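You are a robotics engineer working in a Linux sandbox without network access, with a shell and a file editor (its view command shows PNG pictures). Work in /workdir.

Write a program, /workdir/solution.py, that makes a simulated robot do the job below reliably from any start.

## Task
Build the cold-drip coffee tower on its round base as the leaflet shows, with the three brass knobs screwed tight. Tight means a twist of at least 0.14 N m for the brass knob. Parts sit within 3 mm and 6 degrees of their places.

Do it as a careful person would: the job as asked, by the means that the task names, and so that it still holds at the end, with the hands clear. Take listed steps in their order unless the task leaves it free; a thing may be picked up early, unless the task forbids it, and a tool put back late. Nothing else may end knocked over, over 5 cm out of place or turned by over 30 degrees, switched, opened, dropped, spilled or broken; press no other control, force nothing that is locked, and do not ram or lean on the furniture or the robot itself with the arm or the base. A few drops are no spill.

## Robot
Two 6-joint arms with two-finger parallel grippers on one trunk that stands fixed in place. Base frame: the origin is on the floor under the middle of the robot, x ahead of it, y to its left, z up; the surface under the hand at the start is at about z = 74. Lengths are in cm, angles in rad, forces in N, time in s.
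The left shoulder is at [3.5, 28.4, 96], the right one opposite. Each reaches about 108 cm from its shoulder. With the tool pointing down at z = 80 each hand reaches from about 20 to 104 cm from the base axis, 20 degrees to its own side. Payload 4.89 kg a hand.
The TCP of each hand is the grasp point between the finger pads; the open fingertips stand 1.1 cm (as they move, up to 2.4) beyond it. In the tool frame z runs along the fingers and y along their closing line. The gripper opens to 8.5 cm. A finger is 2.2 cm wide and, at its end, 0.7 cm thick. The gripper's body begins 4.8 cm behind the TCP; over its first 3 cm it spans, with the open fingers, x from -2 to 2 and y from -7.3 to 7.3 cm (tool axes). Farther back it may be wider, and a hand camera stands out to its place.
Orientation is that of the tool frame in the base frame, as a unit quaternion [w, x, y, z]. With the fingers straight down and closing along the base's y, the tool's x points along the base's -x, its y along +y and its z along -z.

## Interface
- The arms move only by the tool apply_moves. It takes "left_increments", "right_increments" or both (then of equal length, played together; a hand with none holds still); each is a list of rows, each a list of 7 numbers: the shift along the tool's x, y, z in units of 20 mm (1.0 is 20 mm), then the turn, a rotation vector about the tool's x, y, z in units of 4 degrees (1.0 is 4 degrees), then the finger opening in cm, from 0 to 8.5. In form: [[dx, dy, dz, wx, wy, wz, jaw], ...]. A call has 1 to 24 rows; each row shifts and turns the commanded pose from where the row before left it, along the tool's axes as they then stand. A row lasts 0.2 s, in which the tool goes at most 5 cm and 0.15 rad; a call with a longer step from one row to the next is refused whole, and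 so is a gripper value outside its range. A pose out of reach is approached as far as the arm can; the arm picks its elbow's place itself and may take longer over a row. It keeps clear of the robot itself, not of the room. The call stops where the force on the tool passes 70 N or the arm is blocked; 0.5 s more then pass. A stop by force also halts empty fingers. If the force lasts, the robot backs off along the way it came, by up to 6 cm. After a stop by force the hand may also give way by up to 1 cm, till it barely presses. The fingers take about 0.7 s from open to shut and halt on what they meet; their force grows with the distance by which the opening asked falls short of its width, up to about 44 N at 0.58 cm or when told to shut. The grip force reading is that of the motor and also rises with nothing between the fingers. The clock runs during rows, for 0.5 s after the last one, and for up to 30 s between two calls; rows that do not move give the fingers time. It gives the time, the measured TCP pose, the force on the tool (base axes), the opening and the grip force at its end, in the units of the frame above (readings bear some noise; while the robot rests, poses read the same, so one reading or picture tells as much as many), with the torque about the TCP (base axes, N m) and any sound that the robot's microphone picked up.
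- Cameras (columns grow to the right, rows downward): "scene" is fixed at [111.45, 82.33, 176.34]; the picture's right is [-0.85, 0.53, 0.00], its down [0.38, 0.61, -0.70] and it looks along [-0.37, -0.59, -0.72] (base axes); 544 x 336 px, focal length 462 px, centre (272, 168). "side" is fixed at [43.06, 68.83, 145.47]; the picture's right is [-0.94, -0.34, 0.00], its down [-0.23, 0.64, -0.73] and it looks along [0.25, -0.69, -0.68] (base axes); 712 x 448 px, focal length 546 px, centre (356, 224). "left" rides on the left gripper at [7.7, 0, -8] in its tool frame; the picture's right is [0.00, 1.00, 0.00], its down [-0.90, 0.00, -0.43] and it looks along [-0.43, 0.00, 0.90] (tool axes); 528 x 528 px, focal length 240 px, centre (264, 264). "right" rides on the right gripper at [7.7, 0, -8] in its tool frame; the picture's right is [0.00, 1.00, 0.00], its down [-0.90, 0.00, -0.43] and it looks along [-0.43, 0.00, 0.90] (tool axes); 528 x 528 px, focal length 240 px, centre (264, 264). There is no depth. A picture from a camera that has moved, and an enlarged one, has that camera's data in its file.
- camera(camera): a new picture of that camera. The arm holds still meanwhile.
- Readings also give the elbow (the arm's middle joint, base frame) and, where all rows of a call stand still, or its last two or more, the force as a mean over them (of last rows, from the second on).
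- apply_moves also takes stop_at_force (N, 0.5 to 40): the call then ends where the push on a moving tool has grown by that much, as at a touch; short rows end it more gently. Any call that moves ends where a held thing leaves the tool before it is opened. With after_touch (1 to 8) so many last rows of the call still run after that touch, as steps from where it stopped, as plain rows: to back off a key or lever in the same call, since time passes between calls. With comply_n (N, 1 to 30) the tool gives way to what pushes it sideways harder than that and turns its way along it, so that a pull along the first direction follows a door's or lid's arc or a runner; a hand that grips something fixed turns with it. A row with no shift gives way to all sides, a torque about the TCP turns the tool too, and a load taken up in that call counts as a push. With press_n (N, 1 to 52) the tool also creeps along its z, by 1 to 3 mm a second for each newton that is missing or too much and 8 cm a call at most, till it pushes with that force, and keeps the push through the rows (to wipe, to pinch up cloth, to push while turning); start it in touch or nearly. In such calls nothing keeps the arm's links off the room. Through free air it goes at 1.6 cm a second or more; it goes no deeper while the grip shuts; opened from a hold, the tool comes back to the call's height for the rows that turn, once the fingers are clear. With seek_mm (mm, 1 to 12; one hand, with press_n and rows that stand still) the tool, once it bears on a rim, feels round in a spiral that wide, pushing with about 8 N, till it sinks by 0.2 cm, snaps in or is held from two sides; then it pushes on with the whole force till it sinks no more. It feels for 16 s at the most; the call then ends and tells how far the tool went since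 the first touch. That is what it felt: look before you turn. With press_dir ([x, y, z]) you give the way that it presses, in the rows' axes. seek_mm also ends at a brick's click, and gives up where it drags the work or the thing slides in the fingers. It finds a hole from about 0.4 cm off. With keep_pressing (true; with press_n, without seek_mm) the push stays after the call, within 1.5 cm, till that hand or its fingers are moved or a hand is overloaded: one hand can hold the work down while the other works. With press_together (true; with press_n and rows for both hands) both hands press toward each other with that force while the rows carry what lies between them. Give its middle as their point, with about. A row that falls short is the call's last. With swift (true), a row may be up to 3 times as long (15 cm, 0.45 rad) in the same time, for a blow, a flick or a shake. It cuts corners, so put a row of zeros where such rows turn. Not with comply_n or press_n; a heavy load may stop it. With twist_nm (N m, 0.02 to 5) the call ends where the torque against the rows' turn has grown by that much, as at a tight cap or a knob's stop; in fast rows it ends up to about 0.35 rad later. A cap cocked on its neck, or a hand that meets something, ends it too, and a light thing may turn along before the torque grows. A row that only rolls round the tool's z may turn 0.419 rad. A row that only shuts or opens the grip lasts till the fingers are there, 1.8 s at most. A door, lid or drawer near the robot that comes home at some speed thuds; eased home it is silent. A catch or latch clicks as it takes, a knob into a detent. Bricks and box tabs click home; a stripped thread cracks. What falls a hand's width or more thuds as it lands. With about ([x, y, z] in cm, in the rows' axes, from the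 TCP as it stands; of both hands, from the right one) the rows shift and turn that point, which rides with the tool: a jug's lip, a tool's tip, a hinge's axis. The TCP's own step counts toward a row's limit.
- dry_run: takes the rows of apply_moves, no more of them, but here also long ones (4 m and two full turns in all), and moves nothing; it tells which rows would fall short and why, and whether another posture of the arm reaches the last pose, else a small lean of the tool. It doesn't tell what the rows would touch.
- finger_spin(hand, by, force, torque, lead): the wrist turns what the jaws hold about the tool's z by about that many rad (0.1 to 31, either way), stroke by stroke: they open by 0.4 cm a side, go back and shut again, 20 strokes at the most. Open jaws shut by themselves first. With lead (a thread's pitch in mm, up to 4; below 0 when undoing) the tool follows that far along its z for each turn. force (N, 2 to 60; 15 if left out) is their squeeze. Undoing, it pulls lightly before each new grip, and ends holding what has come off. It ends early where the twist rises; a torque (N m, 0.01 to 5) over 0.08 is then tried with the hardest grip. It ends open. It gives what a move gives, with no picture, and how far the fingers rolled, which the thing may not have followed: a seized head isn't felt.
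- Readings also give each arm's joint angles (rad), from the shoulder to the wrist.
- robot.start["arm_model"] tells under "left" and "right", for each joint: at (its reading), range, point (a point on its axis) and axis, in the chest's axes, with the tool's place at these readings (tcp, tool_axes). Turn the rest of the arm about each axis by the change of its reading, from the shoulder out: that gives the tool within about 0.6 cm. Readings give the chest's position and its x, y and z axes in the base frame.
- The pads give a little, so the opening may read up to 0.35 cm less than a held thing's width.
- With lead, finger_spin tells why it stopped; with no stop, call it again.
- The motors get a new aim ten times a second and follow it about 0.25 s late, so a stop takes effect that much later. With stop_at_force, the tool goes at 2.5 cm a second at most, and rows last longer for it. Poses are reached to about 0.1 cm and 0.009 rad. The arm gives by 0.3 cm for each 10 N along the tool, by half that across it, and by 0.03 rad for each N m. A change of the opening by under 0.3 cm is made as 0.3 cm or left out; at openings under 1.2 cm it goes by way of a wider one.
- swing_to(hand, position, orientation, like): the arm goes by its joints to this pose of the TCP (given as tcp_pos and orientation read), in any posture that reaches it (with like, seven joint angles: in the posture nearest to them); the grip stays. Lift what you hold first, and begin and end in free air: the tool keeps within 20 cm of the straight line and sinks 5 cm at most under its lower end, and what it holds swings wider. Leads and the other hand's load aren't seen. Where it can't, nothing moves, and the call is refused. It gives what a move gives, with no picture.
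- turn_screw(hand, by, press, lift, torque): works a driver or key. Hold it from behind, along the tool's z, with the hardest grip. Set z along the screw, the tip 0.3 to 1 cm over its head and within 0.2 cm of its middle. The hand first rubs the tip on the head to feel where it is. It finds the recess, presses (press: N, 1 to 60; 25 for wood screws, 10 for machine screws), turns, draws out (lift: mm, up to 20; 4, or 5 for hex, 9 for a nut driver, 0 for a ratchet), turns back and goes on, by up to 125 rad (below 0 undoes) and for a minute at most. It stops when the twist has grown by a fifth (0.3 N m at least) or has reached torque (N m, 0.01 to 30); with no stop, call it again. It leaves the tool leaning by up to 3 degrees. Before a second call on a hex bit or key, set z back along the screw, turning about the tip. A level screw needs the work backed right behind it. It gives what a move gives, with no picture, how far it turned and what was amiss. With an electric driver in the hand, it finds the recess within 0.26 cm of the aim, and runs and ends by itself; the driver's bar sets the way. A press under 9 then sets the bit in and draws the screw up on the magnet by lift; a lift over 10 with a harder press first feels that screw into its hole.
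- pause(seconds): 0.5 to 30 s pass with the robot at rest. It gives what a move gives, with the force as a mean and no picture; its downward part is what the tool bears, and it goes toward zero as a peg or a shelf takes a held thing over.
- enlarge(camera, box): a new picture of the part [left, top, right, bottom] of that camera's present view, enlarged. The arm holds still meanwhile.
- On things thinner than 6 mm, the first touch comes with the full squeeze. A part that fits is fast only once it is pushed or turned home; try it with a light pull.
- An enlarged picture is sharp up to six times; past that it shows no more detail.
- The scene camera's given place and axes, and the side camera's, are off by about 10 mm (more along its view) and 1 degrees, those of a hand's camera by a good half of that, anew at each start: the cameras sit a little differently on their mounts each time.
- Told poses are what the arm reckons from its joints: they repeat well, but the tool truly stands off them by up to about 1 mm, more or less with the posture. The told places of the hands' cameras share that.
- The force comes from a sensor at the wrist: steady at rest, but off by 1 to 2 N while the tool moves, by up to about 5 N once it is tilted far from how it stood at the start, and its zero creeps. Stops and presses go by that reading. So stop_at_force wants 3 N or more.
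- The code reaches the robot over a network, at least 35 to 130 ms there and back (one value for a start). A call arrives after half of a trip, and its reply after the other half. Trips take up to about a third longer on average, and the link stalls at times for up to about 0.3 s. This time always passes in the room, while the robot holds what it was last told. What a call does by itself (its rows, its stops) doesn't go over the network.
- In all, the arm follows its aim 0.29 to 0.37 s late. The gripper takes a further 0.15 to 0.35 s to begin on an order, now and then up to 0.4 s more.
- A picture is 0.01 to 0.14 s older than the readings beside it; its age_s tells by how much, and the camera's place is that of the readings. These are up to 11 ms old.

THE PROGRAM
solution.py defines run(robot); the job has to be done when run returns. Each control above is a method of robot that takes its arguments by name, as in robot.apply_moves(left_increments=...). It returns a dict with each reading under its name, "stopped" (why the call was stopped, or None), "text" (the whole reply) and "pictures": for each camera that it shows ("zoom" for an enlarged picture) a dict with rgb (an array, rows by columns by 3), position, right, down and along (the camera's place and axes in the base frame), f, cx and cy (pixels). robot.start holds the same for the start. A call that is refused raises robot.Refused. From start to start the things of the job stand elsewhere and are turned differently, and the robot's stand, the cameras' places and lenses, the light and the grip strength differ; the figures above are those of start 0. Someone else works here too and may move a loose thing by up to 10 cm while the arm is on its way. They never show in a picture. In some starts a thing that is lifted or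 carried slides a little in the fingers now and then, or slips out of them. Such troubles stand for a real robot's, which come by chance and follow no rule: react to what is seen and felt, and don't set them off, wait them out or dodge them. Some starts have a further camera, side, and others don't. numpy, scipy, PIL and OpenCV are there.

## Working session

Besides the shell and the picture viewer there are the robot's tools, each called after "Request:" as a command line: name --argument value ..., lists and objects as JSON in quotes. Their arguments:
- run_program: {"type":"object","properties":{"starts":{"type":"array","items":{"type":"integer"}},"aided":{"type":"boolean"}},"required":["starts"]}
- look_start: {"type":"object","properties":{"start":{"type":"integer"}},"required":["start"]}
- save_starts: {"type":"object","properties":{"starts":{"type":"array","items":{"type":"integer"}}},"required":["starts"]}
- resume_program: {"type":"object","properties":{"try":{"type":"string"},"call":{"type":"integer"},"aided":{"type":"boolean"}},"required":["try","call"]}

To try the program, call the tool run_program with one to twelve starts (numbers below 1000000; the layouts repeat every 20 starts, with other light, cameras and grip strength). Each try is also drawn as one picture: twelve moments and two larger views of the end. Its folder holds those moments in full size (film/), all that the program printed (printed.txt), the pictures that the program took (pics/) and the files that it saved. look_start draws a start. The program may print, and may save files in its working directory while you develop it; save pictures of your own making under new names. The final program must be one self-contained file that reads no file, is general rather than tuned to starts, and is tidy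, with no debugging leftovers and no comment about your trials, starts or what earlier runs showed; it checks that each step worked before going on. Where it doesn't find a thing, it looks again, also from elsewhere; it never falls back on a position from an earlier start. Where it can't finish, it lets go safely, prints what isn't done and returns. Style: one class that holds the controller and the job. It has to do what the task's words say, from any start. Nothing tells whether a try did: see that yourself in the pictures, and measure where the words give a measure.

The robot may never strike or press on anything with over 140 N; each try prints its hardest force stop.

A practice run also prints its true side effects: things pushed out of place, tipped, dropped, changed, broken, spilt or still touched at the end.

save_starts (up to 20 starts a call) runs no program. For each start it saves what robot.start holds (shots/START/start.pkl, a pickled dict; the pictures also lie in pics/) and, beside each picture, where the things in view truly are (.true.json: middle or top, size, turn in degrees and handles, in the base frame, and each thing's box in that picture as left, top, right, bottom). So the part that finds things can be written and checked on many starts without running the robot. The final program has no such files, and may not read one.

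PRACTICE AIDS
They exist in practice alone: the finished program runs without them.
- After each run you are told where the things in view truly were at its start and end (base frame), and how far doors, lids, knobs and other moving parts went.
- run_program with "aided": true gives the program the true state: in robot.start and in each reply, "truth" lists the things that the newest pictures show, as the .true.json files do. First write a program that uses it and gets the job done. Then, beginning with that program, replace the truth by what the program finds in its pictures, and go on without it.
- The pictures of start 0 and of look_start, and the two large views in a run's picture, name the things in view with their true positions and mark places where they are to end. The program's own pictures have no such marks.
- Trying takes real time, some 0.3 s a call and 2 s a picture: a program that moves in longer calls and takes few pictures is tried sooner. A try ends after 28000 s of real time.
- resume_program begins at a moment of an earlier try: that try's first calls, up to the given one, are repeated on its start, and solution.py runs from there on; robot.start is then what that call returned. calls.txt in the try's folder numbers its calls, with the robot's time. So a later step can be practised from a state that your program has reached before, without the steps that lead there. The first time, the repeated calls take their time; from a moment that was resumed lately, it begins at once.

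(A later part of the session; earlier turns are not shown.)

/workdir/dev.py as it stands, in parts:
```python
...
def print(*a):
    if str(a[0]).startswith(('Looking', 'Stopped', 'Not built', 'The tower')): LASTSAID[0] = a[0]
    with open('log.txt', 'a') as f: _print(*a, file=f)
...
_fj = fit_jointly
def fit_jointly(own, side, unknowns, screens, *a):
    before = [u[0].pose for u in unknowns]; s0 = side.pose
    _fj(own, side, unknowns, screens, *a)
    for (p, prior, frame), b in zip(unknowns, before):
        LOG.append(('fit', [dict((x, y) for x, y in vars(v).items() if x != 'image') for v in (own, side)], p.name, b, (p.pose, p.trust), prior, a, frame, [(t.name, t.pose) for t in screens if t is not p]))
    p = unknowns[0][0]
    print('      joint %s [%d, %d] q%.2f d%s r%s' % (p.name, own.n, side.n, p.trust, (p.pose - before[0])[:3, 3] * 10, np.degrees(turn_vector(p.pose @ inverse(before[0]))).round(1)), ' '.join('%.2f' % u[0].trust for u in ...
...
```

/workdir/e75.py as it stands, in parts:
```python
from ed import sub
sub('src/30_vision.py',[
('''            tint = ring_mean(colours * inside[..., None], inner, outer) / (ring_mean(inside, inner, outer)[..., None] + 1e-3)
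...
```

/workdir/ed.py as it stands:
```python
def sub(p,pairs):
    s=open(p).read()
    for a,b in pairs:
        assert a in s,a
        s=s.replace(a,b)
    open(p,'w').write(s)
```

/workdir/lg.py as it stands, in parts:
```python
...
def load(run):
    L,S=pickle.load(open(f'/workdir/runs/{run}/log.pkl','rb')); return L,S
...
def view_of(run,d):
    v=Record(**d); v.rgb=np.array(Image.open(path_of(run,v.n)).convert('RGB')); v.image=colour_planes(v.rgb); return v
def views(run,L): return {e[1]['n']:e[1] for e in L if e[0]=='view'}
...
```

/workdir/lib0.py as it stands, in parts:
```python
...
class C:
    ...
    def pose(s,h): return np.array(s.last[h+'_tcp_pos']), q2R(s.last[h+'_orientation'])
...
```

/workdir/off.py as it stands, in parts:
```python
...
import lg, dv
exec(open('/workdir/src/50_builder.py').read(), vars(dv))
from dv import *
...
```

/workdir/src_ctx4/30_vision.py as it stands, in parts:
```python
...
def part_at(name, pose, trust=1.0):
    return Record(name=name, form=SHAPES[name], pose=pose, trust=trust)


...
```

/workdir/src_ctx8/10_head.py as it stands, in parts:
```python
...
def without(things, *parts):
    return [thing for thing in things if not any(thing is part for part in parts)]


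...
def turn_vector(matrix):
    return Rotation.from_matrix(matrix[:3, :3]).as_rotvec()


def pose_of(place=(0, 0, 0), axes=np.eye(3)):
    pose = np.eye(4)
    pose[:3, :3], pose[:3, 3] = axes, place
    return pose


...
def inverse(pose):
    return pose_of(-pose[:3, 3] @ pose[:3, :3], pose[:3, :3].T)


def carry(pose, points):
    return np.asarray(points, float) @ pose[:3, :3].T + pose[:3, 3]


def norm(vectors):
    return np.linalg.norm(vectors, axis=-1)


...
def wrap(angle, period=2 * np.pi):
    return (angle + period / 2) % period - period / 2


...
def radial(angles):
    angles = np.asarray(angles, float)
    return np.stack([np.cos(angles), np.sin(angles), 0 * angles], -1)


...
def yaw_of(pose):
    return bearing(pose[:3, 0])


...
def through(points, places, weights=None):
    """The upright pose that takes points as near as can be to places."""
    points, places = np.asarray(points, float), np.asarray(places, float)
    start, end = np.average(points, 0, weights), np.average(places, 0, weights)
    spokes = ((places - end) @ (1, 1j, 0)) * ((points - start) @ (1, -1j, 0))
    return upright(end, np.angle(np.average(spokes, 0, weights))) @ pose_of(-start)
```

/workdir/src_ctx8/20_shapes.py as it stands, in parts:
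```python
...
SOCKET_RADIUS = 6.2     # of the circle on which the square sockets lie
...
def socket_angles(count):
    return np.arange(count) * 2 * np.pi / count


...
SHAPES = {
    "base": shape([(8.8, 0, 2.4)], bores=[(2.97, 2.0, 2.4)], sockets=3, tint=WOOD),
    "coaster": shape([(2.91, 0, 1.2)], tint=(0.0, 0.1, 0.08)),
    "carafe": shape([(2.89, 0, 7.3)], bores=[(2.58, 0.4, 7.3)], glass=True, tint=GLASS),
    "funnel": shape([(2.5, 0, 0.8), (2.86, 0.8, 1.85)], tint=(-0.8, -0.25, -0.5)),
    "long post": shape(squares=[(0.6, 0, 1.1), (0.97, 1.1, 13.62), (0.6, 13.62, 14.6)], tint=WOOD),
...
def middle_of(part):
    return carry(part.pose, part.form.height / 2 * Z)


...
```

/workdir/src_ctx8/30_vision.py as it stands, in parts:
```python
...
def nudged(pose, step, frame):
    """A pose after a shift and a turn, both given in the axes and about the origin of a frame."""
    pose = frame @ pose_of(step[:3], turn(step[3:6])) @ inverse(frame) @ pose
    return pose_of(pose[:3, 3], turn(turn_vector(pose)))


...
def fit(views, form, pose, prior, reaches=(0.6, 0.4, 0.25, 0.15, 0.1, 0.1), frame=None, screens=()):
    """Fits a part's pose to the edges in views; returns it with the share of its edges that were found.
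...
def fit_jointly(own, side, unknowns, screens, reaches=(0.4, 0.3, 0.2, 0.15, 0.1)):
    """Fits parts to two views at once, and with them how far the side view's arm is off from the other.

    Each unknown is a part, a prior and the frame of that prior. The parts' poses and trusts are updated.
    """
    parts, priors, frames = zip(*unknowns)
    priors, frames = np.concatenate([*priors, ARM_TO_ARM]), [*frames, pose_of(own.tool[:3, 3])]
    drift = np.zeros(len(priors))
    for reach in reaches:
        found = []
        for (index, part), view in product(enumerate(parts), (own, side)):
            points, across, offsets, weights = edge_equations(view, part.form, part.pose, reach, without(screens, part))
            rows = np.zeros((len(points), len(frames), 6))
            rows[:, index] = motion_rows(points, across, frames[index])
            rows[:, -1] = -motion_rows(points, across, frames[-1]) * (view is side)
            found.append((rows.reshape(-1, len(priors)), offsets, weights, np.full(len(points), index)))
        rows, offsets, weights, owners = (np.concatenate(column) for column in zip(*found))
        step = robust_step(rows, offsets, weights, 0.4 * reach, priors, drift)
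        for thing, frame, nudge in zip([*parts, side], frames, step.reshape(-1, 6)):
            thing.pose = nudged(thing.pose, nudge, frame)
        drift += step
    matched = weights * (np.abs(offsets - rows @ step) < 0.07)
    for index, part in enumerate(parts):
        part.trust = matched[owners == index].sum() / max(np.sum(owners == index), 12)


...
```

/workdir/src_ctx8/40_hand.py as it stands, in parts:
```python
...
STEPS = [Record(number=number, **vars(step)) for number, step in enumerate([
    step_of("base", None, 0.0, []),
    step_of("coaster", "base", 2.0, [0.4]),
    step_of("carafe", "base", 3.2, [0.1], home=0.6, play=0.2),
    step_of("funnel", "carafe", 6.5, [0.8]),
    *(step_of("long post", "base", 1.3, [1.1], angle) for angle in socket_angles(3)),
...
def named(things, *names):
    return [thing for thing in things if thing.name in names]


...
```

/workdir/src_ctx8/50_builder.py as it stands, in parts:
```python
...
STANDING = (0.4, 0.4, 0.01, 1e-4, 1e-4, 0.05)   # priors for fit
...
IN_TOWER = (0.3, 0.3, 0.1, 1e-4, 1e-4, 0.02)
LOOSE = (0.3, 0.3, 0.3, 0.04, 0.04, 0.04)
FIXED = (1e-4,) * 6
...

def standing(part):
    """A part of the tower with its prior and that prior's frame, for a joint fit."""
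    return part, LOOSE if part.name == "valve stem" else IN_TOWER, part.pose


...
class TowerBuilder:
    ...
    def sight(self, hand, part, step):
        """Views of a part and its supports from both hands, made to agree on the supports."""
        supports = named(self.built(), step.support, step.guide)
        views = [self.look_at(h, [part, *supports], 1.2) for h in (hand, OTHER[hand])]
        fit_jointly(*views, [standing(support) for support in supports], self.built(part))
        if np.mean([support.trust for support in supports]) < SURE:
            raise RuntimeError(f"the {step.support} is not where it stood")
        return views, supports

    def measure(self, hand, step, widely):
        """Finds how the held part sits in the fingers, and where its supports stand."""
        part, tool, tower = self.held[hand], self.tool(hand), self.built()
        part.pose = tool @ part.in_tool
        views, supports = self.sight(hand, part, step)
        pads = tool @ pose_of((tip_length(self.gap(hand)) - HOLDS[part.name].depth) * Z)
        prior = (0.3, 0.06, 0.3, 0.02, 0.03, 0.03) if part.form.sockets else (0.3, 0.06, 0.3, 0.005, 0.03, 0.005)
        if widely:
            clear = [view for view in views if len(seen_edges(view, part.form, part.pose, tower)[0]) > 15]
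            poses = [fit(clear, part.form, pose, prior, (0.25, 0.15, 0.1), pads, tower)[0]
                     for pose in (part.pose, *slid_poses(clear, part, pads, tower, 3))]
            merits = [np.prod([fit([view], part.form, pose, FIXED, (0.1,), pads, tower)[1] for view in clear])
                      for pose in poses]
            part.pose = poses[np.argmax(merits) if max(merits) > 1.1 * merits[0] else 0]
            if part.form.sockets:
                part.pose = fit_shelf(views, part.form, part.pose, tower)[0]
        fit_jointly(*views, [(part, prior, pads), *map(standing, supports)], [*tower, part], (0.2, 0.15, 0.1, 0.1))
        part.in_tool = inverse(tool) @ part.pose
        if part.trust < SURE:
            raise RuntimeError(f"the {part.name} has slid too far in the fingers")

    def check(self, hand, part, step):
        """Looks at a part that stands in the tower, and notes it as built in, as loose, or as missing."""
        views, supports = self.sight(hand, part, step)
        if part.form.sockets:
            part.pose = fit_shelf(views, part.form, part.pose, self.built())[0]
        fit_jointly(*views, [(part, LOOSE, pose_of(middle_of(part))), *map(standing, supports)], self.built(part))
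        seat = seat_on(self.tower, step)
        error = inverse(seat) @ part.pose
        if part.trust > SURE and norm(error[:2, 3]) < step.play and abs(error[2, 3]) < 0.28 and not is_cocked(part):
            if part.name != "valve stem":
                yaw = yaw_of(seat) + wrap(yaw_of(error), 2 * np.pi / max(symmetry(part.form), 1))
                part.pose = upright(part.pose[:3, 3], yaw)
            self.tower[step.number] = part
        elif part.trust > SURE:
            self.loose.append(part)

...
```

```bash
cd /workdir && cat dv.py | head -12; python3 - <<'E'
from ed import sub
sub('src/30_vision.py',[
('''    Each unknown is a part, a prior and the frame of that prior. The parts' poses and trusts are updated.
    """
    parts, priors, frames = zip(*unknowns)
''','''    Each unknown holds parts that move as one, a prior and its frame. The parts' poses and trusts are updated.
    """
    groups, priors, frames = zip(*unknowns)
    parts = [(index, part) for index, group in enumerate(groups) for part in group]
'''),
("in product(enumerate(parts), (own, side)):","in product(parts, (own, side)):"),
('''        for thing, frame, nudge in zip([*parts, side], frames, step.reshape(-1, 6)):
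            thing.pose = nudged(thing.pose, nudge, frame)
''','''        for index, thing in (*parts, (-1, side)):
            thing.pose = nudged(thing.pose, step.reshape(-1, 6)[index], frames[index])
'''),
("    for index, part in enumerate(parts):\n        part.trust = matched","    for index, part in parts:\n        part.trust = matched"),
])
sub('src/50_builder.py',[
('''def standing(part):
    """A part of the tower with its prior and that prior's frame, for a joint fit."""
    return part, LOOSE if part.name == "valve stem" else IN_TOWER, part.pose
''','''def standing(parts):
    """Parts of the tower as unknowns of a joint fit: the valve stem may lean, the others move as one."""
    stems = named(parts, "valve stem")
    firm = without(parts, *stems)
    middle = pose_of(np.mean([part.pose[:3, 3] for part in firm], 0))
    return [(firm, IN_TOWER, middle), *(([stem], LOOSE, stem.pose) for stem in stems)]
'''),
("[standing(support) for support in supports]","standing(supports)"),
("[(part, prior, pads), *map(standing, supports)]","[([part], prior, pads), *standing(supports)]"),
("[(part, LOOSE, pose_of(middle_of(part))), *map(standing, supports)]","[([part], LOOSE, pose_of(middle_of(part))), *standing(supports)]"),
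])
sub('dev.py',[('''    before = [u[0].pose for u in unknowns]; s0 = side.pose
    _fj(own, side, unknowns, screens, *a)
''','''    groups, unknowns = unknowns, [(p, *u[1:]) for u in unknowns for p in u[0]]
    before = [u[0].pose for u in unknowns]; s0 = side.pose
    _fj(own, side, groups, screens, *a)
''')])
E
cat > t96.py <<'E'
from off import *
import sys
np.set_printoptions(precision=1,suppress=True,linewidth=200)
# replay the shelf measurements with the posts as one body
for d in sorted(glob.glob('runs/'+sys.argv[1])):
    run=d[5:]; L,S=load(run); V=views(run,L)
    F=[e for e in L if e[0]=='fit']
    for shelf,post,step in (('middle shelf','long post',STEPS[7]),('top shelf','short post',STEPS[14])):
        idx=[i for i,e in enumerate(F) if e[2]==post and len(e[1])==1 and e[6]==((0.3,0.2,0.15,0.1),)]
        if len(idx)<3: continue
        seat=lambda ps: through(SOCKET_RADIUS*radial(socket_angles(3)),[carry(p,step.seat*Z) for p in ps])
        i0=idx[-3]; posts=[part_at(post,F[i][4][0]) for i in idx[-3:]]
        rest=[part_at(*t) for t in F[i0][8] if t[0]!=post]; seats=[seat([p.pose for p in posts])]
        for i in range(i0+3,len(F)-3):
            e=F[i]
            if e[2]==shelf and len(e[1])==2 and e[5] is not None and e[5][1]==0.06 and F[i+1][2]==post and len(seats)<16:
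                vs=[view_of(run,V[v['n']]) for v in e[1]]; part=part_at(shelf,e[3]); T=[*rest,*posts,part]
                fit_jointly(*vs,standing(posts),T)
                fit_jointly(*vs,[([part],e[5],e[7]),*standing(posts)],T,(0.2,0.15,0.1,0.1))
                seats.append(seat([p.pose for p in posts])); fin=part.pose
        if len(seats)<2: continue
        if run.endswith('409') and shelf=='top shelf': fin=seats[0]
        print(run[-3:],shelf[:3],' | '.join('%s %4.1f'%((s-fin)[:2,3]*10,np.degrees(wrap(yaw_of(s)-yaw_of(fin),np.pi/3))) for s in seats[:6]+seats[7::3]),flush=True)
    load.cache_clear()
E
python3 t96.py '026_start*' > /tmp/a.txt & python3 t96.py '027_start*' > /tmp/b.txt; wait; cat /tmp/a.txt /tmp/b.txt
```

```text
import glob,pickle,time
from PIL import Image
exec(''.join(open(f).read() for f in sorted(glob.glob('/workdir/src/*.py')) if int(f.split('/')[-1][:2])<50))
def mkview(h,r,pic,mount=np.eye(4)):
    q=r[h+'_orientation']; tool=pose_of(r[h+'_tcp_pos'],Rotation.from_quat([*q[1:],q[0]]).as_matrix())
    told=pose_of(pic['position'],Rotation.from_matrix(np.array([pic['right'],pic['down'],pic['along']]).T).as_matrix())
    return Record(other_arm=(np.zeros((1,1,3)),np.zeros(1)),hand=h,image=colour_planes(pic['rgb']),rgb=pic['rgb'],told=told,pose=told@mount,f=pic['f'],middle=np.array([pic['cx'],pic['cy']]),tool=tool,gap=min(8.5,r[h+'_finger_gap']))
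def draw(view,items,scale=1,screens=()):
    a=view.rgb if hasattr(view,'rgb') else (np.clip(np.exp(view.image[...,:1])-12,0,255).repeat(3,2)).astype(np.uint8)
    a=cv2.resize(a,None,fx=scale,fy=scale,interpolation=cv2.INTER_CUBIC)
    for form,pose in items:
        P,_,_=seen_edges(view,form,pose,screens)
400 mid [-0.  -1.9]  0.1 | [-0.2  0.5]  0.2 | [-0.1  0.7]  0.1 | [0.3 0.9]  0.2
400 top [-0.5  0.9] -0.0 | [-1.   0.6] -0.1 | [-0.9  0.8] -0.1 | [-1.1  1.2] -0.5 | [-1.1  1.3] -0.6 | [-0.5  0.7] -0.7
401 mid [-0.3 -0.3] -0.5 | [-0.2 -0.3] -0.4 | [ 0.1 -0.4] -0.4 | [-0.1 -0.5] -0.3
401 top [-0.8  0.3] -0.1 | [-0.7  0.6] -0.2 | [-0.7  0.7] -0.1 | [-0.6  0.4] -0.5 | [-0.6  0.6] -0.6 | [-0.6  0.4] -0.3 | [-0.8  0.7] -0.7 | [-0.6  1.2] -0.8
402 mid [-0.1 -1.3] -0.3 | [ 0.2 -0.4] -0.1 | [ 0.1 -0.4] -0.1 | [ 0.2 -1. ] -0.0
402 top [-0.   0.5]  0.2 | [0.1 0.4]  0.1 | [ 0.2 -0.2]  0.1 | [0.1 0.2]  0.1 | [-0.   0.3]  0.1 | [0.  0.1]  0.2
403 mid [-0.3 -1.3] -0.2 | [-0.5  1.3] -0.4 | [-0.2  2.2] -0.4 | [0.1 2.2] -0.2
403 top [-0.6  0.2] -0.1 | [-0.8  0.7] -0.0 | [-0.6  0.7] -0.1 | [-0.6  0.9] -0.2 | [-0.7  0.8] -0.2 | [-0.4  0.2] -0.3
404 mid [-0.4 -1.7] -0.5 | [-0.5  0.4] -0.5 | [-0.5  0.9] -0.5 | [0.4 1.5] -0.4
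404 top [-1.  -0.1] -0.5 | [-1.  -0.2] -0.7 | [-0.9 -0.1] -0.7 | [-0.8 -0.2] -0.8 | [-0.8 -0.3] -0.8 | [-0.3 -0.1] -0.5
405 mid [ 0.7 -0.7]  0.2 | [0.6 0.6]  0.5 | [0.7 1.1]  0.4 | [0.6 1. ]  0.4
405 top [ 0.2 -0.2]  0.1 | [-0.3  0.2] -0.0 | [-0.   0.7] -0.0 | [-0.4  1. ] -0.2 | [-0.4  1. ] -0.2 | [-0.2  0.4] -0.3
406 mid [ 0.5 -1.6] -0.3 | [0.8 1. ] -0.1 | [1.1 1.3] -0.3 | [1.1 2. ] -0.3
406 top [0.7 0.1]  0.0 | [0.1 0.7] -0.0 | [0.4 0.6]  0.0 | [0.6 0.9]  0.2 | [0.6 0.9]  0.2 | [0.4 0.2]  0.2
407 mid [ 1.  -0.7] -0.2 | [-0.2  0.3]  0.4 | [-0.3 -0.1]  0.5 | [-0.4  0.4]  0.7
407 top [0.3 0.8] -0.2 | [ 0.3 -0. ]  0.4 | [ 0.5 -0.4]  0.3 | [ 0.4 -0.7] -0.2 | [ 0.3 -0.7] -0.3 | [0.2 0.4]  0.1
408 mid [-0.4 -2.5] -0.2 | [-0.7  0. ] -0.5 | [0.2 1.3] -0.5 | [0.4 2.2] -0.5
408 top [ 0.2 -0.2] -0.1 | [ 0.1 -0.2]  0.1 | [-0.2  0.2]  0.0 | [-0.1  0.2]  0.0 | [-0.1  0.3]  0.0 | [-0.3 -0.1] -0.3
409 mid [-0.7 -0.6] -0.2 | [-0.7 -0.4] -0.3 | [-0.8 -0.6] -0.3 | [-0.5 -0.6] -0.2
409 top [0. 0.]  0.0 | [0.  0.3] -0.2 | [-0.2  1.2] -0.3 | [0.  0.7] -0.7 | [0.1 0.6] -0.7 | [ 0.8 -0.3] -0.6 | [-0.   0.4] -0.9 | [0.2 0.1] -0.8 | [0.1 0.6] -1.1
410 mid [ 0.6 -0.8] -0.2 | [ 0.1 -0.4] -0.2 | [ 0.2 -0.1] -0.2 | [ 0.2 -0.2] -0.2
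410 top [0.5 0.6]  0.4 | [0.2 0.5]  0.3 | [0.5 0.4]  0.3 | [ 0.2 -0.2]  0.0 | [ 0.3 -0.1]  0.1 | [0.  0.4]  0.1
412 mid [ 0.6 -0.4]  0.2 | [0.3 1.1]  0.0 | [0.3 0.8]  0.1 | [0.2 0.8]  0.1
412 top [0.1 0.2]  0.5 | [-0.2  0.1]  0.5 | [-0.3  0.3]  0.5 | [-0.1 -0.4] -0.1 | [-0.1 -0.5] -0.2 | [-0.1 -0.1] -0.0
413 mid [ 0.1 -0.9] -0.2 | [0.1 0.7] -0.4 | [0.2 1.2] -0.4 | [0.4 1.2] -0.3
413 top [-0.2 -0.3]  0.3 | [-0.2 -0.3]  0.3 | [-0.5 -0.5] -0.0 | [-0.4 -0.5] -0.0 | [-0.4 -0.5]  0.0 | [-0.3 -0.6]  0.0
414 mid [-0.1 -2.4] -0.4 | [-0.3  0.2] -0.7 | [0.4 1.5] -0.7 | [0.3 1.8] -0.5
415 mid [-0.7 -0.4]  0.1 | [-1.  -1.2] -0.1 | [-0.9 -1.7] -0.1 | [-0.7 -1.3] -0.1
415 top [-0.6  1. ]  0.0 | [-0.5  0.5]  0.1 | [-0.6  0.3]  0.0 | [-0.7  0.3] -0.3 | [-0.7  0.2] -0.3 | [-0.2  0.4] -0.4
416 mid [ 0.2 -1.6] -0.2 | [ 0.6 -0.8] -0.1 | [ 0.1 -1. ] -0.1 | [ 0.3 -1. ]  0.0
416 top [-0.1  0.5]  0.3 | [-0.2  0.3]  0.4 | [-0.1  0.5]  0.3 | [-0.1  0.5]  0.3 | [-0.   0.6]  0.3 | [-0.1  0.6]  0.0
417 mid [ 0.  -0.2] -0.0 | [-0.2  0.8] -0.5 | [0.5 1.1] -0.4 | [0.1 1. ] -0.4
```

```bash
cd /workdir && cat > t97.py <<'E'
from off import *
import sys
np.set_printoptions(precision=1,suppress=True,linewidth=200)
for d in sorted(glob.glob('runs/'+sys.argv[1])):
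    run=d[5:]; L,S=load(run); V=views(run,L)
    F=[e for e in L if e[0]=='fit']
    for shelf,post,step in (('middle shelf','long post',STEPS[7]),('top shelf','short post',STEPS[14]))[:1]:
        idx=[i for i,e in enumerate(F) if e[2]==post and len(e[1])==1 and e[6]==((0.3,0.2,0.15,0.1),)]
        if len(idx)<3: continue
        seat=lambda ps: through(SOCKET_RADIUS*radial(socket_angles(3)),[carry(p,step.seat*Z) for p in ps])
        i0=idx[-3]; ms=[e for i,e in enumerate(F[:-1]) if i>i0 and e[2]==shelf and len(e[1])==2 and e[5] is not None and e[5][1]==0.06 and F[i+1][2]==post]
        if not ms: continue
        fin=ms[-1][4][0]; own=view_of(run,V[F[i0][1][0]['n']])
        rest=[part_at(*t) for t in F[i0][8] if t[0]!=post]; out=[]
        posts=[part_at(post,F[i][4][0]) for i in idx[-3:]]; out.append(seat([p.pose for p in posts]))
        for k in range(2):
            for p in posts: p.pose,p.trust=fit([own],p.form,p.pose,STANDING,(0.3,0.2,0.15,0.1),screens=rest+without(posts,p))
        out.append(seat([p.pose for p in posts]))
        for k in range(2):
            for p in posts: p.pose,p.trust=fit([own],p.form,p.pose,IN_TOWER,(0.3,0.2,0.15,0.1),screens=rest+without(posts,p))
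        out.append(seat([p.pose for p in posts]))
        e=ms[-1]; v=view_of(run,V[e[1][0]['n']])
        f2,q=fit([v],SHAPES[shelf],fin,e[5],(0.2,0.15,0.1,0.1),e[7],[part_at(*t) for t in e[8]])
        print(run[-3:],shelf[:3],'eye',(own.pose-fin)[:3,3],' | '.join('%s %4.1f'%((s-fin)[:2,3]*10,np.degrees(wrap(yaw_of(s)-yaw_of(fin),np.pi/3))) for s in out),'dz %.1f'%(10*(out[-1]-out[0])[2,3]),'own-only shelf',(f2-fin)[:3,3]*10,np.round([p.trust for p in posts],2).tolist(),flush=True)
    load.cache_clear()
E
python3 t97.py '026_start*' > /tmp/a.txt & python3 t97.py '027_start*' > /tmp/b.txt; wait; cat /tmp/a.txt /tmp/b.txt
```

```text
400 mid eye [-5.5  7.3 13.5] [-0.  -1.9]  0.1 | [-0.  -1.9]  0.1 | [-0.1 -1.8]  0.1 dz 0.1 own-only shelf [-0.   0.1  0.1] [0.93, 0.93, 0.97]
401 mid eye [-8.7 -3.2 13.1] [-0.3 -0.3] -0.5 | [-0.3 -0.3] -0.5 | [-0.2 -0.2] -0.6 dz -0.2 own-only shelf [-0.  0.  0.] [0.94, 0.88, 0.9]
402 mid eye [-6.4  5.8 12.7] [-0.1 -1.3] -0.3 | [-0.1 -1.3] -0.3 | [ 0.  -1.4] -0.3 dz -0.1 own-only shelf [-0.1  0.  -0. ] [0.92, 0.94, 0.98]
403 mid eye [-4.6  7.8 13. ] [-0.4 -1.2] -0.2 | [-0.4 -1.2] -0.2 | [-0.3 -1.3] -0.3 dz -0.2 own-only shelf [ 0.  -0.   0.4] [0.91, 0.95, 0.97]
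404 mid eye [-7.   5.6 12.2] [-0.4 -1.7] -0.5 | [-0.4 -1.7] -0.5 | [-0.5 -1.6] -0.5 dz 0.2 own-only shelf [-0.1  0.1  0.1] [0.9, 0.88, 0.96]
405 mid eye [-8.5 -3.1 13.6] [ 0.7 -0.7]  0.3 | [ 0.7 -0.7]  0.3 | [ 0.8 -0.6]  0.2 dz -0.1 own-only shelf [ 0.  -0.   0.1] [0.9, 0.84, 0.88]
406 mid eye [-3.1  8.  13. ] [ 0.5 -1.7] -0.3 | [ 0.4 -1.7] -0.3 | [ 0.5 -1.6] -0.3 dz 0.1 own-only shelf [-0.1  0.1 -0. ] [0.87, 0.95, 0.93]
407 mid eye [-9.1 -4.2 13.8] [ 1.  -0.7] -0.2 | [ 1.1 -0.7] -0.2 | [ 1.  -0.7] -0.2 dz 0.2 own-only shelf [0.  0.  0.2] [0.89, 0.89, 0.86]
408 mid eye [-4.8  7.8 13.8] [-0.4 -2.4] -0.2 | [-0.4 -2.5] -0.2 | [-0.4 -2.5] -0.2 dz 0.1 own-only shelf [-0.   0.1  0.1] [0.87, 0.96, 0.93]
409 mid eye [-5.2  8.  12.6] [-0.7 -0.6] -0.2 | [-0.7 -0.7] -0.2 | [-0.4 -1.1] -0.2 dz -0.6 own-only shelf [-0.  -0.   0.1] [0.92, 0.91, 0.98]
410 mid eye [-4.3  8.6 13.2] [ 0.5 -0.8] -0.2 | [ 0.5 -0.8] -0.2 | [ 0.7 -1.2] -0.3 dz -0.5 own-only shelf [-0.1  0.1  0.3] [0.9, 0.94, 0.98]
412 mid eye [-5.3  7.8 12.7] [ 0.6 -0.4]  0.2 | [ 0.6 -0.4]  0.2 | [ 0.8 -0.7]  0.2 dz -0.4 own-only shelf [0.  0.  0.1] [0.94, 0.91, 0.96]
413 mid eye [-6.8  4.9 12.9] [ 0.1 -0.9] -0.2 | [ 0.1 -0.8] -0.2 | [ 0.2 -1. ] -0.0 dz -0.2 own-only shelf [ 0.  0. -0.] [0.9, 0.95, 0.93]
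414 mid eye [-5.1  8.1 13.2] [-0.2 -2.4] -0.3 | [-0.1 -2.4] -0.4 | [-0.1 -2.6] -0.3 dz -0.3 own-only shelf [0.  0.  0.1] [0.88, 0.96, 0.9]
415 mid eye [-4.3  7.5 12. ] [-0.7 -0.4]  0.1 | [-0.7 -0.4]  0.1 | [-0.5 -0.8]  0.1 dz -0.5 own-only shelf [-0.   0.   0.1] [0.92, 0.97, 0.95]
416 mid eye [-6.4  6.8 13.2] [ 0.2 -1.6] -0.1 | [ 0.2 -1.6] -0.1 | [ 0.2 -1.6] -0.2 dz -0.0 own-only shelf [-0.1  0.   0.1] [0.94, 0.91, 0.96]
417 mid eye [-7.2  5.6 11.9] [ 0.  -0.2] -0.0 | [-0.1 -0.2]  0.0 | [ 0.  -0.4]  0.2 dz -0.1 own-only shelf [-0.  0. -0.] [0.94, 0.86, 0.95]
```

```bash
cd /workdir && cat > t98.py <<'E'
from off import *
import sys
np.set_printoptions(precision=1,suppress=True,linewidth=200)
for d in sorted(glob.glob('runs/02[67]_start*')):
    run=d[5:]; L,S=load(run); V=views(run,L); line=run[-3:]
    F=[e for e in L if e[0]=='fit']
    for shelf,post,step in (('middle shelf','long post',STEPS[7]),('top shelf','short post',STEPS[14])):
        idx=[i for i,e in enumerate(F) if e[2]==post and len(e[1])==1 and e[6]==((0.3,0.2,0.15,0.1),)]
        if len(idx)<3: continue
        seat=lambda ps: through(SOCKET_RADIUS*radial(socket_angles(3)),[carry(p,step.seat*Z) for p in ps])
        i0=idx[-3]; ms=[e for i,e in enumerate(F[:-1]) if i>i0 and e[2]==shelf and len(e[1])==2 and e[5] is not None and e[5][1]==0.06 and F[i+1][2]==post]
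        cs=[e for i,e in enumerate(F[:-1]) if i>i0 and e[2]==shelf and len(e[1])==2 and e[5]==LOOSE]
        if not cs: continue
        s=seat([F[i][4][0] for i in idx[-3:]])
        f=lambda p:'%s %4.1f'%((p-s)[:3,3]*10,np.degrees(wrap(yaw_of(p)-yaw_of(s),np.pi/3)))
        line+='  %s held %s released %s'%(shelf[:3],f(ms[-1][4][0]),f(cs[0][4][0]))
    print(line); load.cache_clear()
E
python3 t98.py
```

```text
400  mid held [0.  1.9 4.5] -0.1 released [-0.3  1.1  2.1] -0.1  top held [ 0.6 -0.9  2.9] -0.0 released [ 0.1 -0.2  0.5] -0.0
401  mid held [0.3 0.3 3.9]  0.5 released [ 0.2  0.5 -0. ]  0.5  top held [ 0.7 -0.3  3. ]  0.1 released [0.4 0.2 0.1] -0.0
402  mid held [0.1 1.3 5.1]  0.3 released [-0.   0.4  0.8]  0.1  top held [ 0.  -0.5  3.3] -0.2 released [-0.1 -0.1  0.7] -0.1
403  mid held [0.4 1.2 5.2]  0.2 released [-0.2  0.9  1.6]  0.0  top held [ 0.7 -0.2  3. ]  0.1 released [ 0.3 -0.1 -0.1]  0.0
404  mid held [0.4 1.7 5.6]  0.5 released [-0.1  0.9  1.9]  0.1  top held [1.  0.1 3.4]  0.5 released [ 0.3 -0.1  0.5]  0.3
405  mid held [-0.7  0.7  3.6] -0.3 released [-0.3  0.1  0.9] -0.1  top held [-0.2  0.2  2.4] -0.2 released [0.1 0.1 0.2] -0.2
406  mid held [-0.5  1.7  4.8]  0.3 released [-0.2  0.8  1.8] -0.0  top held [-0.7 -0.1  4.1] -0.0 released [-0.3 -0.2  0.7] -0.1
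407  mid held [-1.   0.7  5.3]  0.2 released [-1.1 -0.2  1.9]  0.0  top held [-0.3 -0.8  3.3]  0.2 released [ 0.  -0.5  0.8]  0.0
408  mid held [0.4 2.4 5.6]  0.2 released [-0.2  0.9  1.9] -0.0  top held [-0.1  0.2  3.5]  0.1 released [-0.2  0.4  0.7]  0.1
409  mid held [0.7 0.6 4.9]  0.2 released [0.2 0.4 0.7]  0.1
410  mid held [-0.5  0.8  4.6]  0.2 released [-0.2  0.3  0.9]  0.0  top held [-0.5 -0.6  2.5] -0.4 released [-0.  -0.3  0.2] -0.4
411
412  mid held [-0.6  0.4  4.9] -0.2 released [-0.3  0.4  0.8] -0.1  top held [-0.1 -0.2  3.4] -0.5 released [-0.5 -0.1  0.9] -0.3
413  mid held [-0.1  0.9  4.9]  0.2 released [-0.   0.1  1.1]  0.1  top held [0.2 0.3 3.7] -0.3 released [0.1 0.  0.3] -0.2
414  mid held [0.2 2.4 4.6]  0.3 released [-0.1  1.1  1.5]  0.1
415  mid held [0.7 0.4 3.9] -0.1 released [0.5 0.  0.2] -0.1  top held [ 0.6 -1.   3.5] -0.0 released [ 0.3 -0.5  0.2]  0.0
416  mid held [-0.2  1.6  4.6]  0.1 released [-0.   1.   1.2]  0.0  top held [ 0.1 -0.5  4.2] -0.4 released [ 0.  -0.6  0.7] -0.3
417  mid held [-0.   0.2  4.9]  0.0 released [0.  0.3 0.6]  0.1
```

```bash
cd /workdir && cp src_ctx8/30_vision.py src_ctx8/50_builder.py src/ && python3 - <<'E'
from ed import sub
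sub('dev.py',[('''    groups, unknowns = unknowns, [(p, *u[1:]) for u in unknowns for p in u[0]]
    before = [u[0].pose for u in unknowns]; s0 = side.pose
    _fj(own, side, groups, screens, *a)
''','''    before = [u[0].pose for u in unknowns]; s0 = side.pose
    _fj(own, side, unknowns, screens, *a)
''')])
sub('src/50_builder.py',[
('''    """A part of the tower with its prior and that prior's frame, for a joint fit."""
    return part, LOOSE if part.name == "valve stem" else IN_TOWER, part.pose
''','''    """A support with its prior and that prior's frame, for a joint fit. Posts stay where they were seen before
    a shelf hid them."""
    return part, FIXED if part.form.squares else LOOSE if part.name == "valve stem" else IN_TOWER, part.pose
''')])
E
cat > t96.py <<'E'
from off import *
import sys
np.set_printoptions(precision=1,suppress=True,linewidth=200)
for d in sorted(glob.glob('runs/'+sys.argv[1])):
    run=d[5:]; L,S=load(run); V=views(run,L)
    F=[e for e in L if e[0]=='fit']
    for shelf,post,step in (('middle shelf','long post',STEPS[7]),('top shelf','short post',STEPS[14])):
        idx=[i for i,e in enumerate(F) if e[2]==post and len(e[1])==1 and e[6]==((0.3,0.2,0.15,0.1),)]
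        if len(idx)<3: continue
        i0=idx[-3]; posts=[part_at(post,F[i][4][0]) for i in idx[-3:]]
        rest=[part_at(*t) for t in F[i0][8] if t[0]!=post]; out=[]
        for i in range(i0+3,len(F)-3):
            e=F[i]
            if e[2]==shelf and len(e[1])==2 and e[5] is not None and e[5][1]==0.06 and F[i+1][2]==post and len(out)<4:
                vs=[view_of(run,V[v['n']]) for v in e[1]]; part=part_at(shelf,e[3]); T=[*rest,*posts,part]
                fit_jointly(*vs,[*map(standing,posts)],T)
                fit_jointly(*vs,[(part,e[5],e[7]),*map(standing,posts)],T,(0.2,0.15,0.1,0.1))
                out.append('%s %.1f q%.2f/%.2f'%((part.pose-e[4][0])[:3,3]*10,np.degrees(norm(turn_vector(part.pose@inverse(e[4][0])))),part.trust,np.mean([p.trust for p in posts])))
        print(run[-3:],shelf[:3],' | '.join(out),flush=True)
    load.cache_clear()
E
python3 t96.py '026_start40[0-3]' > /tmp/a.txt & python3 t96.py '027_start40[6-9]' > /tmp/b.txt; wait; cat /tmp/a.txt /tmp/b.txt
```

```text
400 mid [ 0.3 -0.4 -0.5] 0.1 q0.94/0.88 | [ 0.3 -0.4 -0.5] 0.1 q0.95/0.88 | [ 0.1 -0.1 -0.1] 0.2 q0.93/0.92
400 top [ 0.2  0.1 -0.5] 0.2 q0.94/0.78 | [ 0.1  0.1 -0.5] 0.3 q0.95/0.84 | [ 0.1  0.1 -0.5] 0.3 q0.94/0.80 | [ 0.1  0.  -0.5] 0.2 q0.95/0.79
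401 mid [-0.   0.   0.1] 0.0 q0.96/0.84 | [-0.2  0.   0.1] 0.2 q0.96/0.65 | [-0.1 -0.   0.1] 0.1 q0.96/0.59
401 top [-0. -0. -0.] 0.1 q0.95/0.90 | [-0.1 -0.   0.1] 0.1 q0.96/0.89 | [-0.1 -0.   0.1] 0.1 q0.97/0.64 | [-0.1 -0.1  0.1] 0.1 q0.96/0.67
402 mid [-0. -0. -0.] 0.1 q0.95/0.75 | [-0.  -0.  -0.1] 0.1 q0.94/0.77 | [-0.  -0.  -0.1] 0.1 q0.96/0.75
402 top [-0.   0.1 -0.3] 0.2 q0.93/0.87 | [ 0.   0.2 -0.4] 0.2 q0.92/0.89 | [-0.   0.2 -0.3] 0.2 q0.91/0.85 | [-0.   0.2 -0.4] 0.2 q0.92/0.83
403 mid [ 0.5 -0.1 -0.3] 0.3 q0.92/0.93 | [ 0.4 -0.1 -0.5] 0.3 q0.93/0.92 | [ 0.4 -0.3 -0.6] 0.2 q0.96/0.92
403 top [ 0.  -0.   0.1] 0.1 q0.96/0.81 | [-0.  -0.   0.1] 0.1 q0.96/0.84 | [-0.  -0.   0.1] 0.1 q0.94/0.63 | [-0.  -0.   0.1] 0.1 q0.94/0.62
406 mid [ 0.2 -0.3 -0.3] 0.1 q0.89/0.69 | [ 0.1 -0.2 -0.2] 0.2 q0.94/0.59 | [ 0.2 -0.3 -0.4] 0.1 q0.95/0.58
406 top [ 0.1  0.1 -0.2] 0.1 q0.94/0.88 | [ 0.1  0.  -0.3] 0.1 q0.95/0.80 | [-0.   0.  -0.3] 0.1 q0.94/0.59 | [-0.  -0.  -0.3] 0.2 q0.94/0.59
407 mid [ 1.  -0.3 -0.7] 0.5 q0.84/0.56 | [ 0.3 -0.1 -0.5] 0.2 q0.93/0.65 | [ 0.1  0.  -0. ] 0.3 q0.96/0.63
407 top [ 0.  -0.  -0.2] 0.2 q0.93/0.65 | [ 0.1  0.  -0.3] 0.1 q0.94/0.66 | [ 0.   0.  -0.3] 0.2 q0.94/0.64 | [ 0.1  0.  -0.3] 0.2 q0.95/0.64
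408 mid [ 0.2 -0.1 -0.1] 0.2 q0.86/0.79 | [ 0.1 -0.1 -0.1] 0.2 q0.87/0.85 | [ 0.2 -0.2 -0. ] 0.3 q0.92/0.60
408 top [ 0.1  0.1 -0.4] 0.3 q0.92/0.84 | [ 0.2  0.1 -0.5] 0.2 q0.91/0.85 | [ 0.1  0.1 -0.3] 0.1 q0.92/0.69 | [ 0.1  0.  -0.2] 0.1 q0.92/0.69
409 mid [ 0.  -0.  -0.1] 0.0 q0.96/0.84 | [ 0.  -0.  -0.2] 0.1 q0.96/0.86 | [-0.1 -0.  -0. ] 0.1 q0.96/0.87
409 top [ 0.   0.  -0.1] 0.1 q0.94/0.80 | [-0.  -0.1  0.1] 0.1 q0.95/0.85 | [-0.2 -0.1  0.2] 0.2 q0.95/0.73 | [-0.2 -0.1  0.2] 0.2 q0.95/0.72
```

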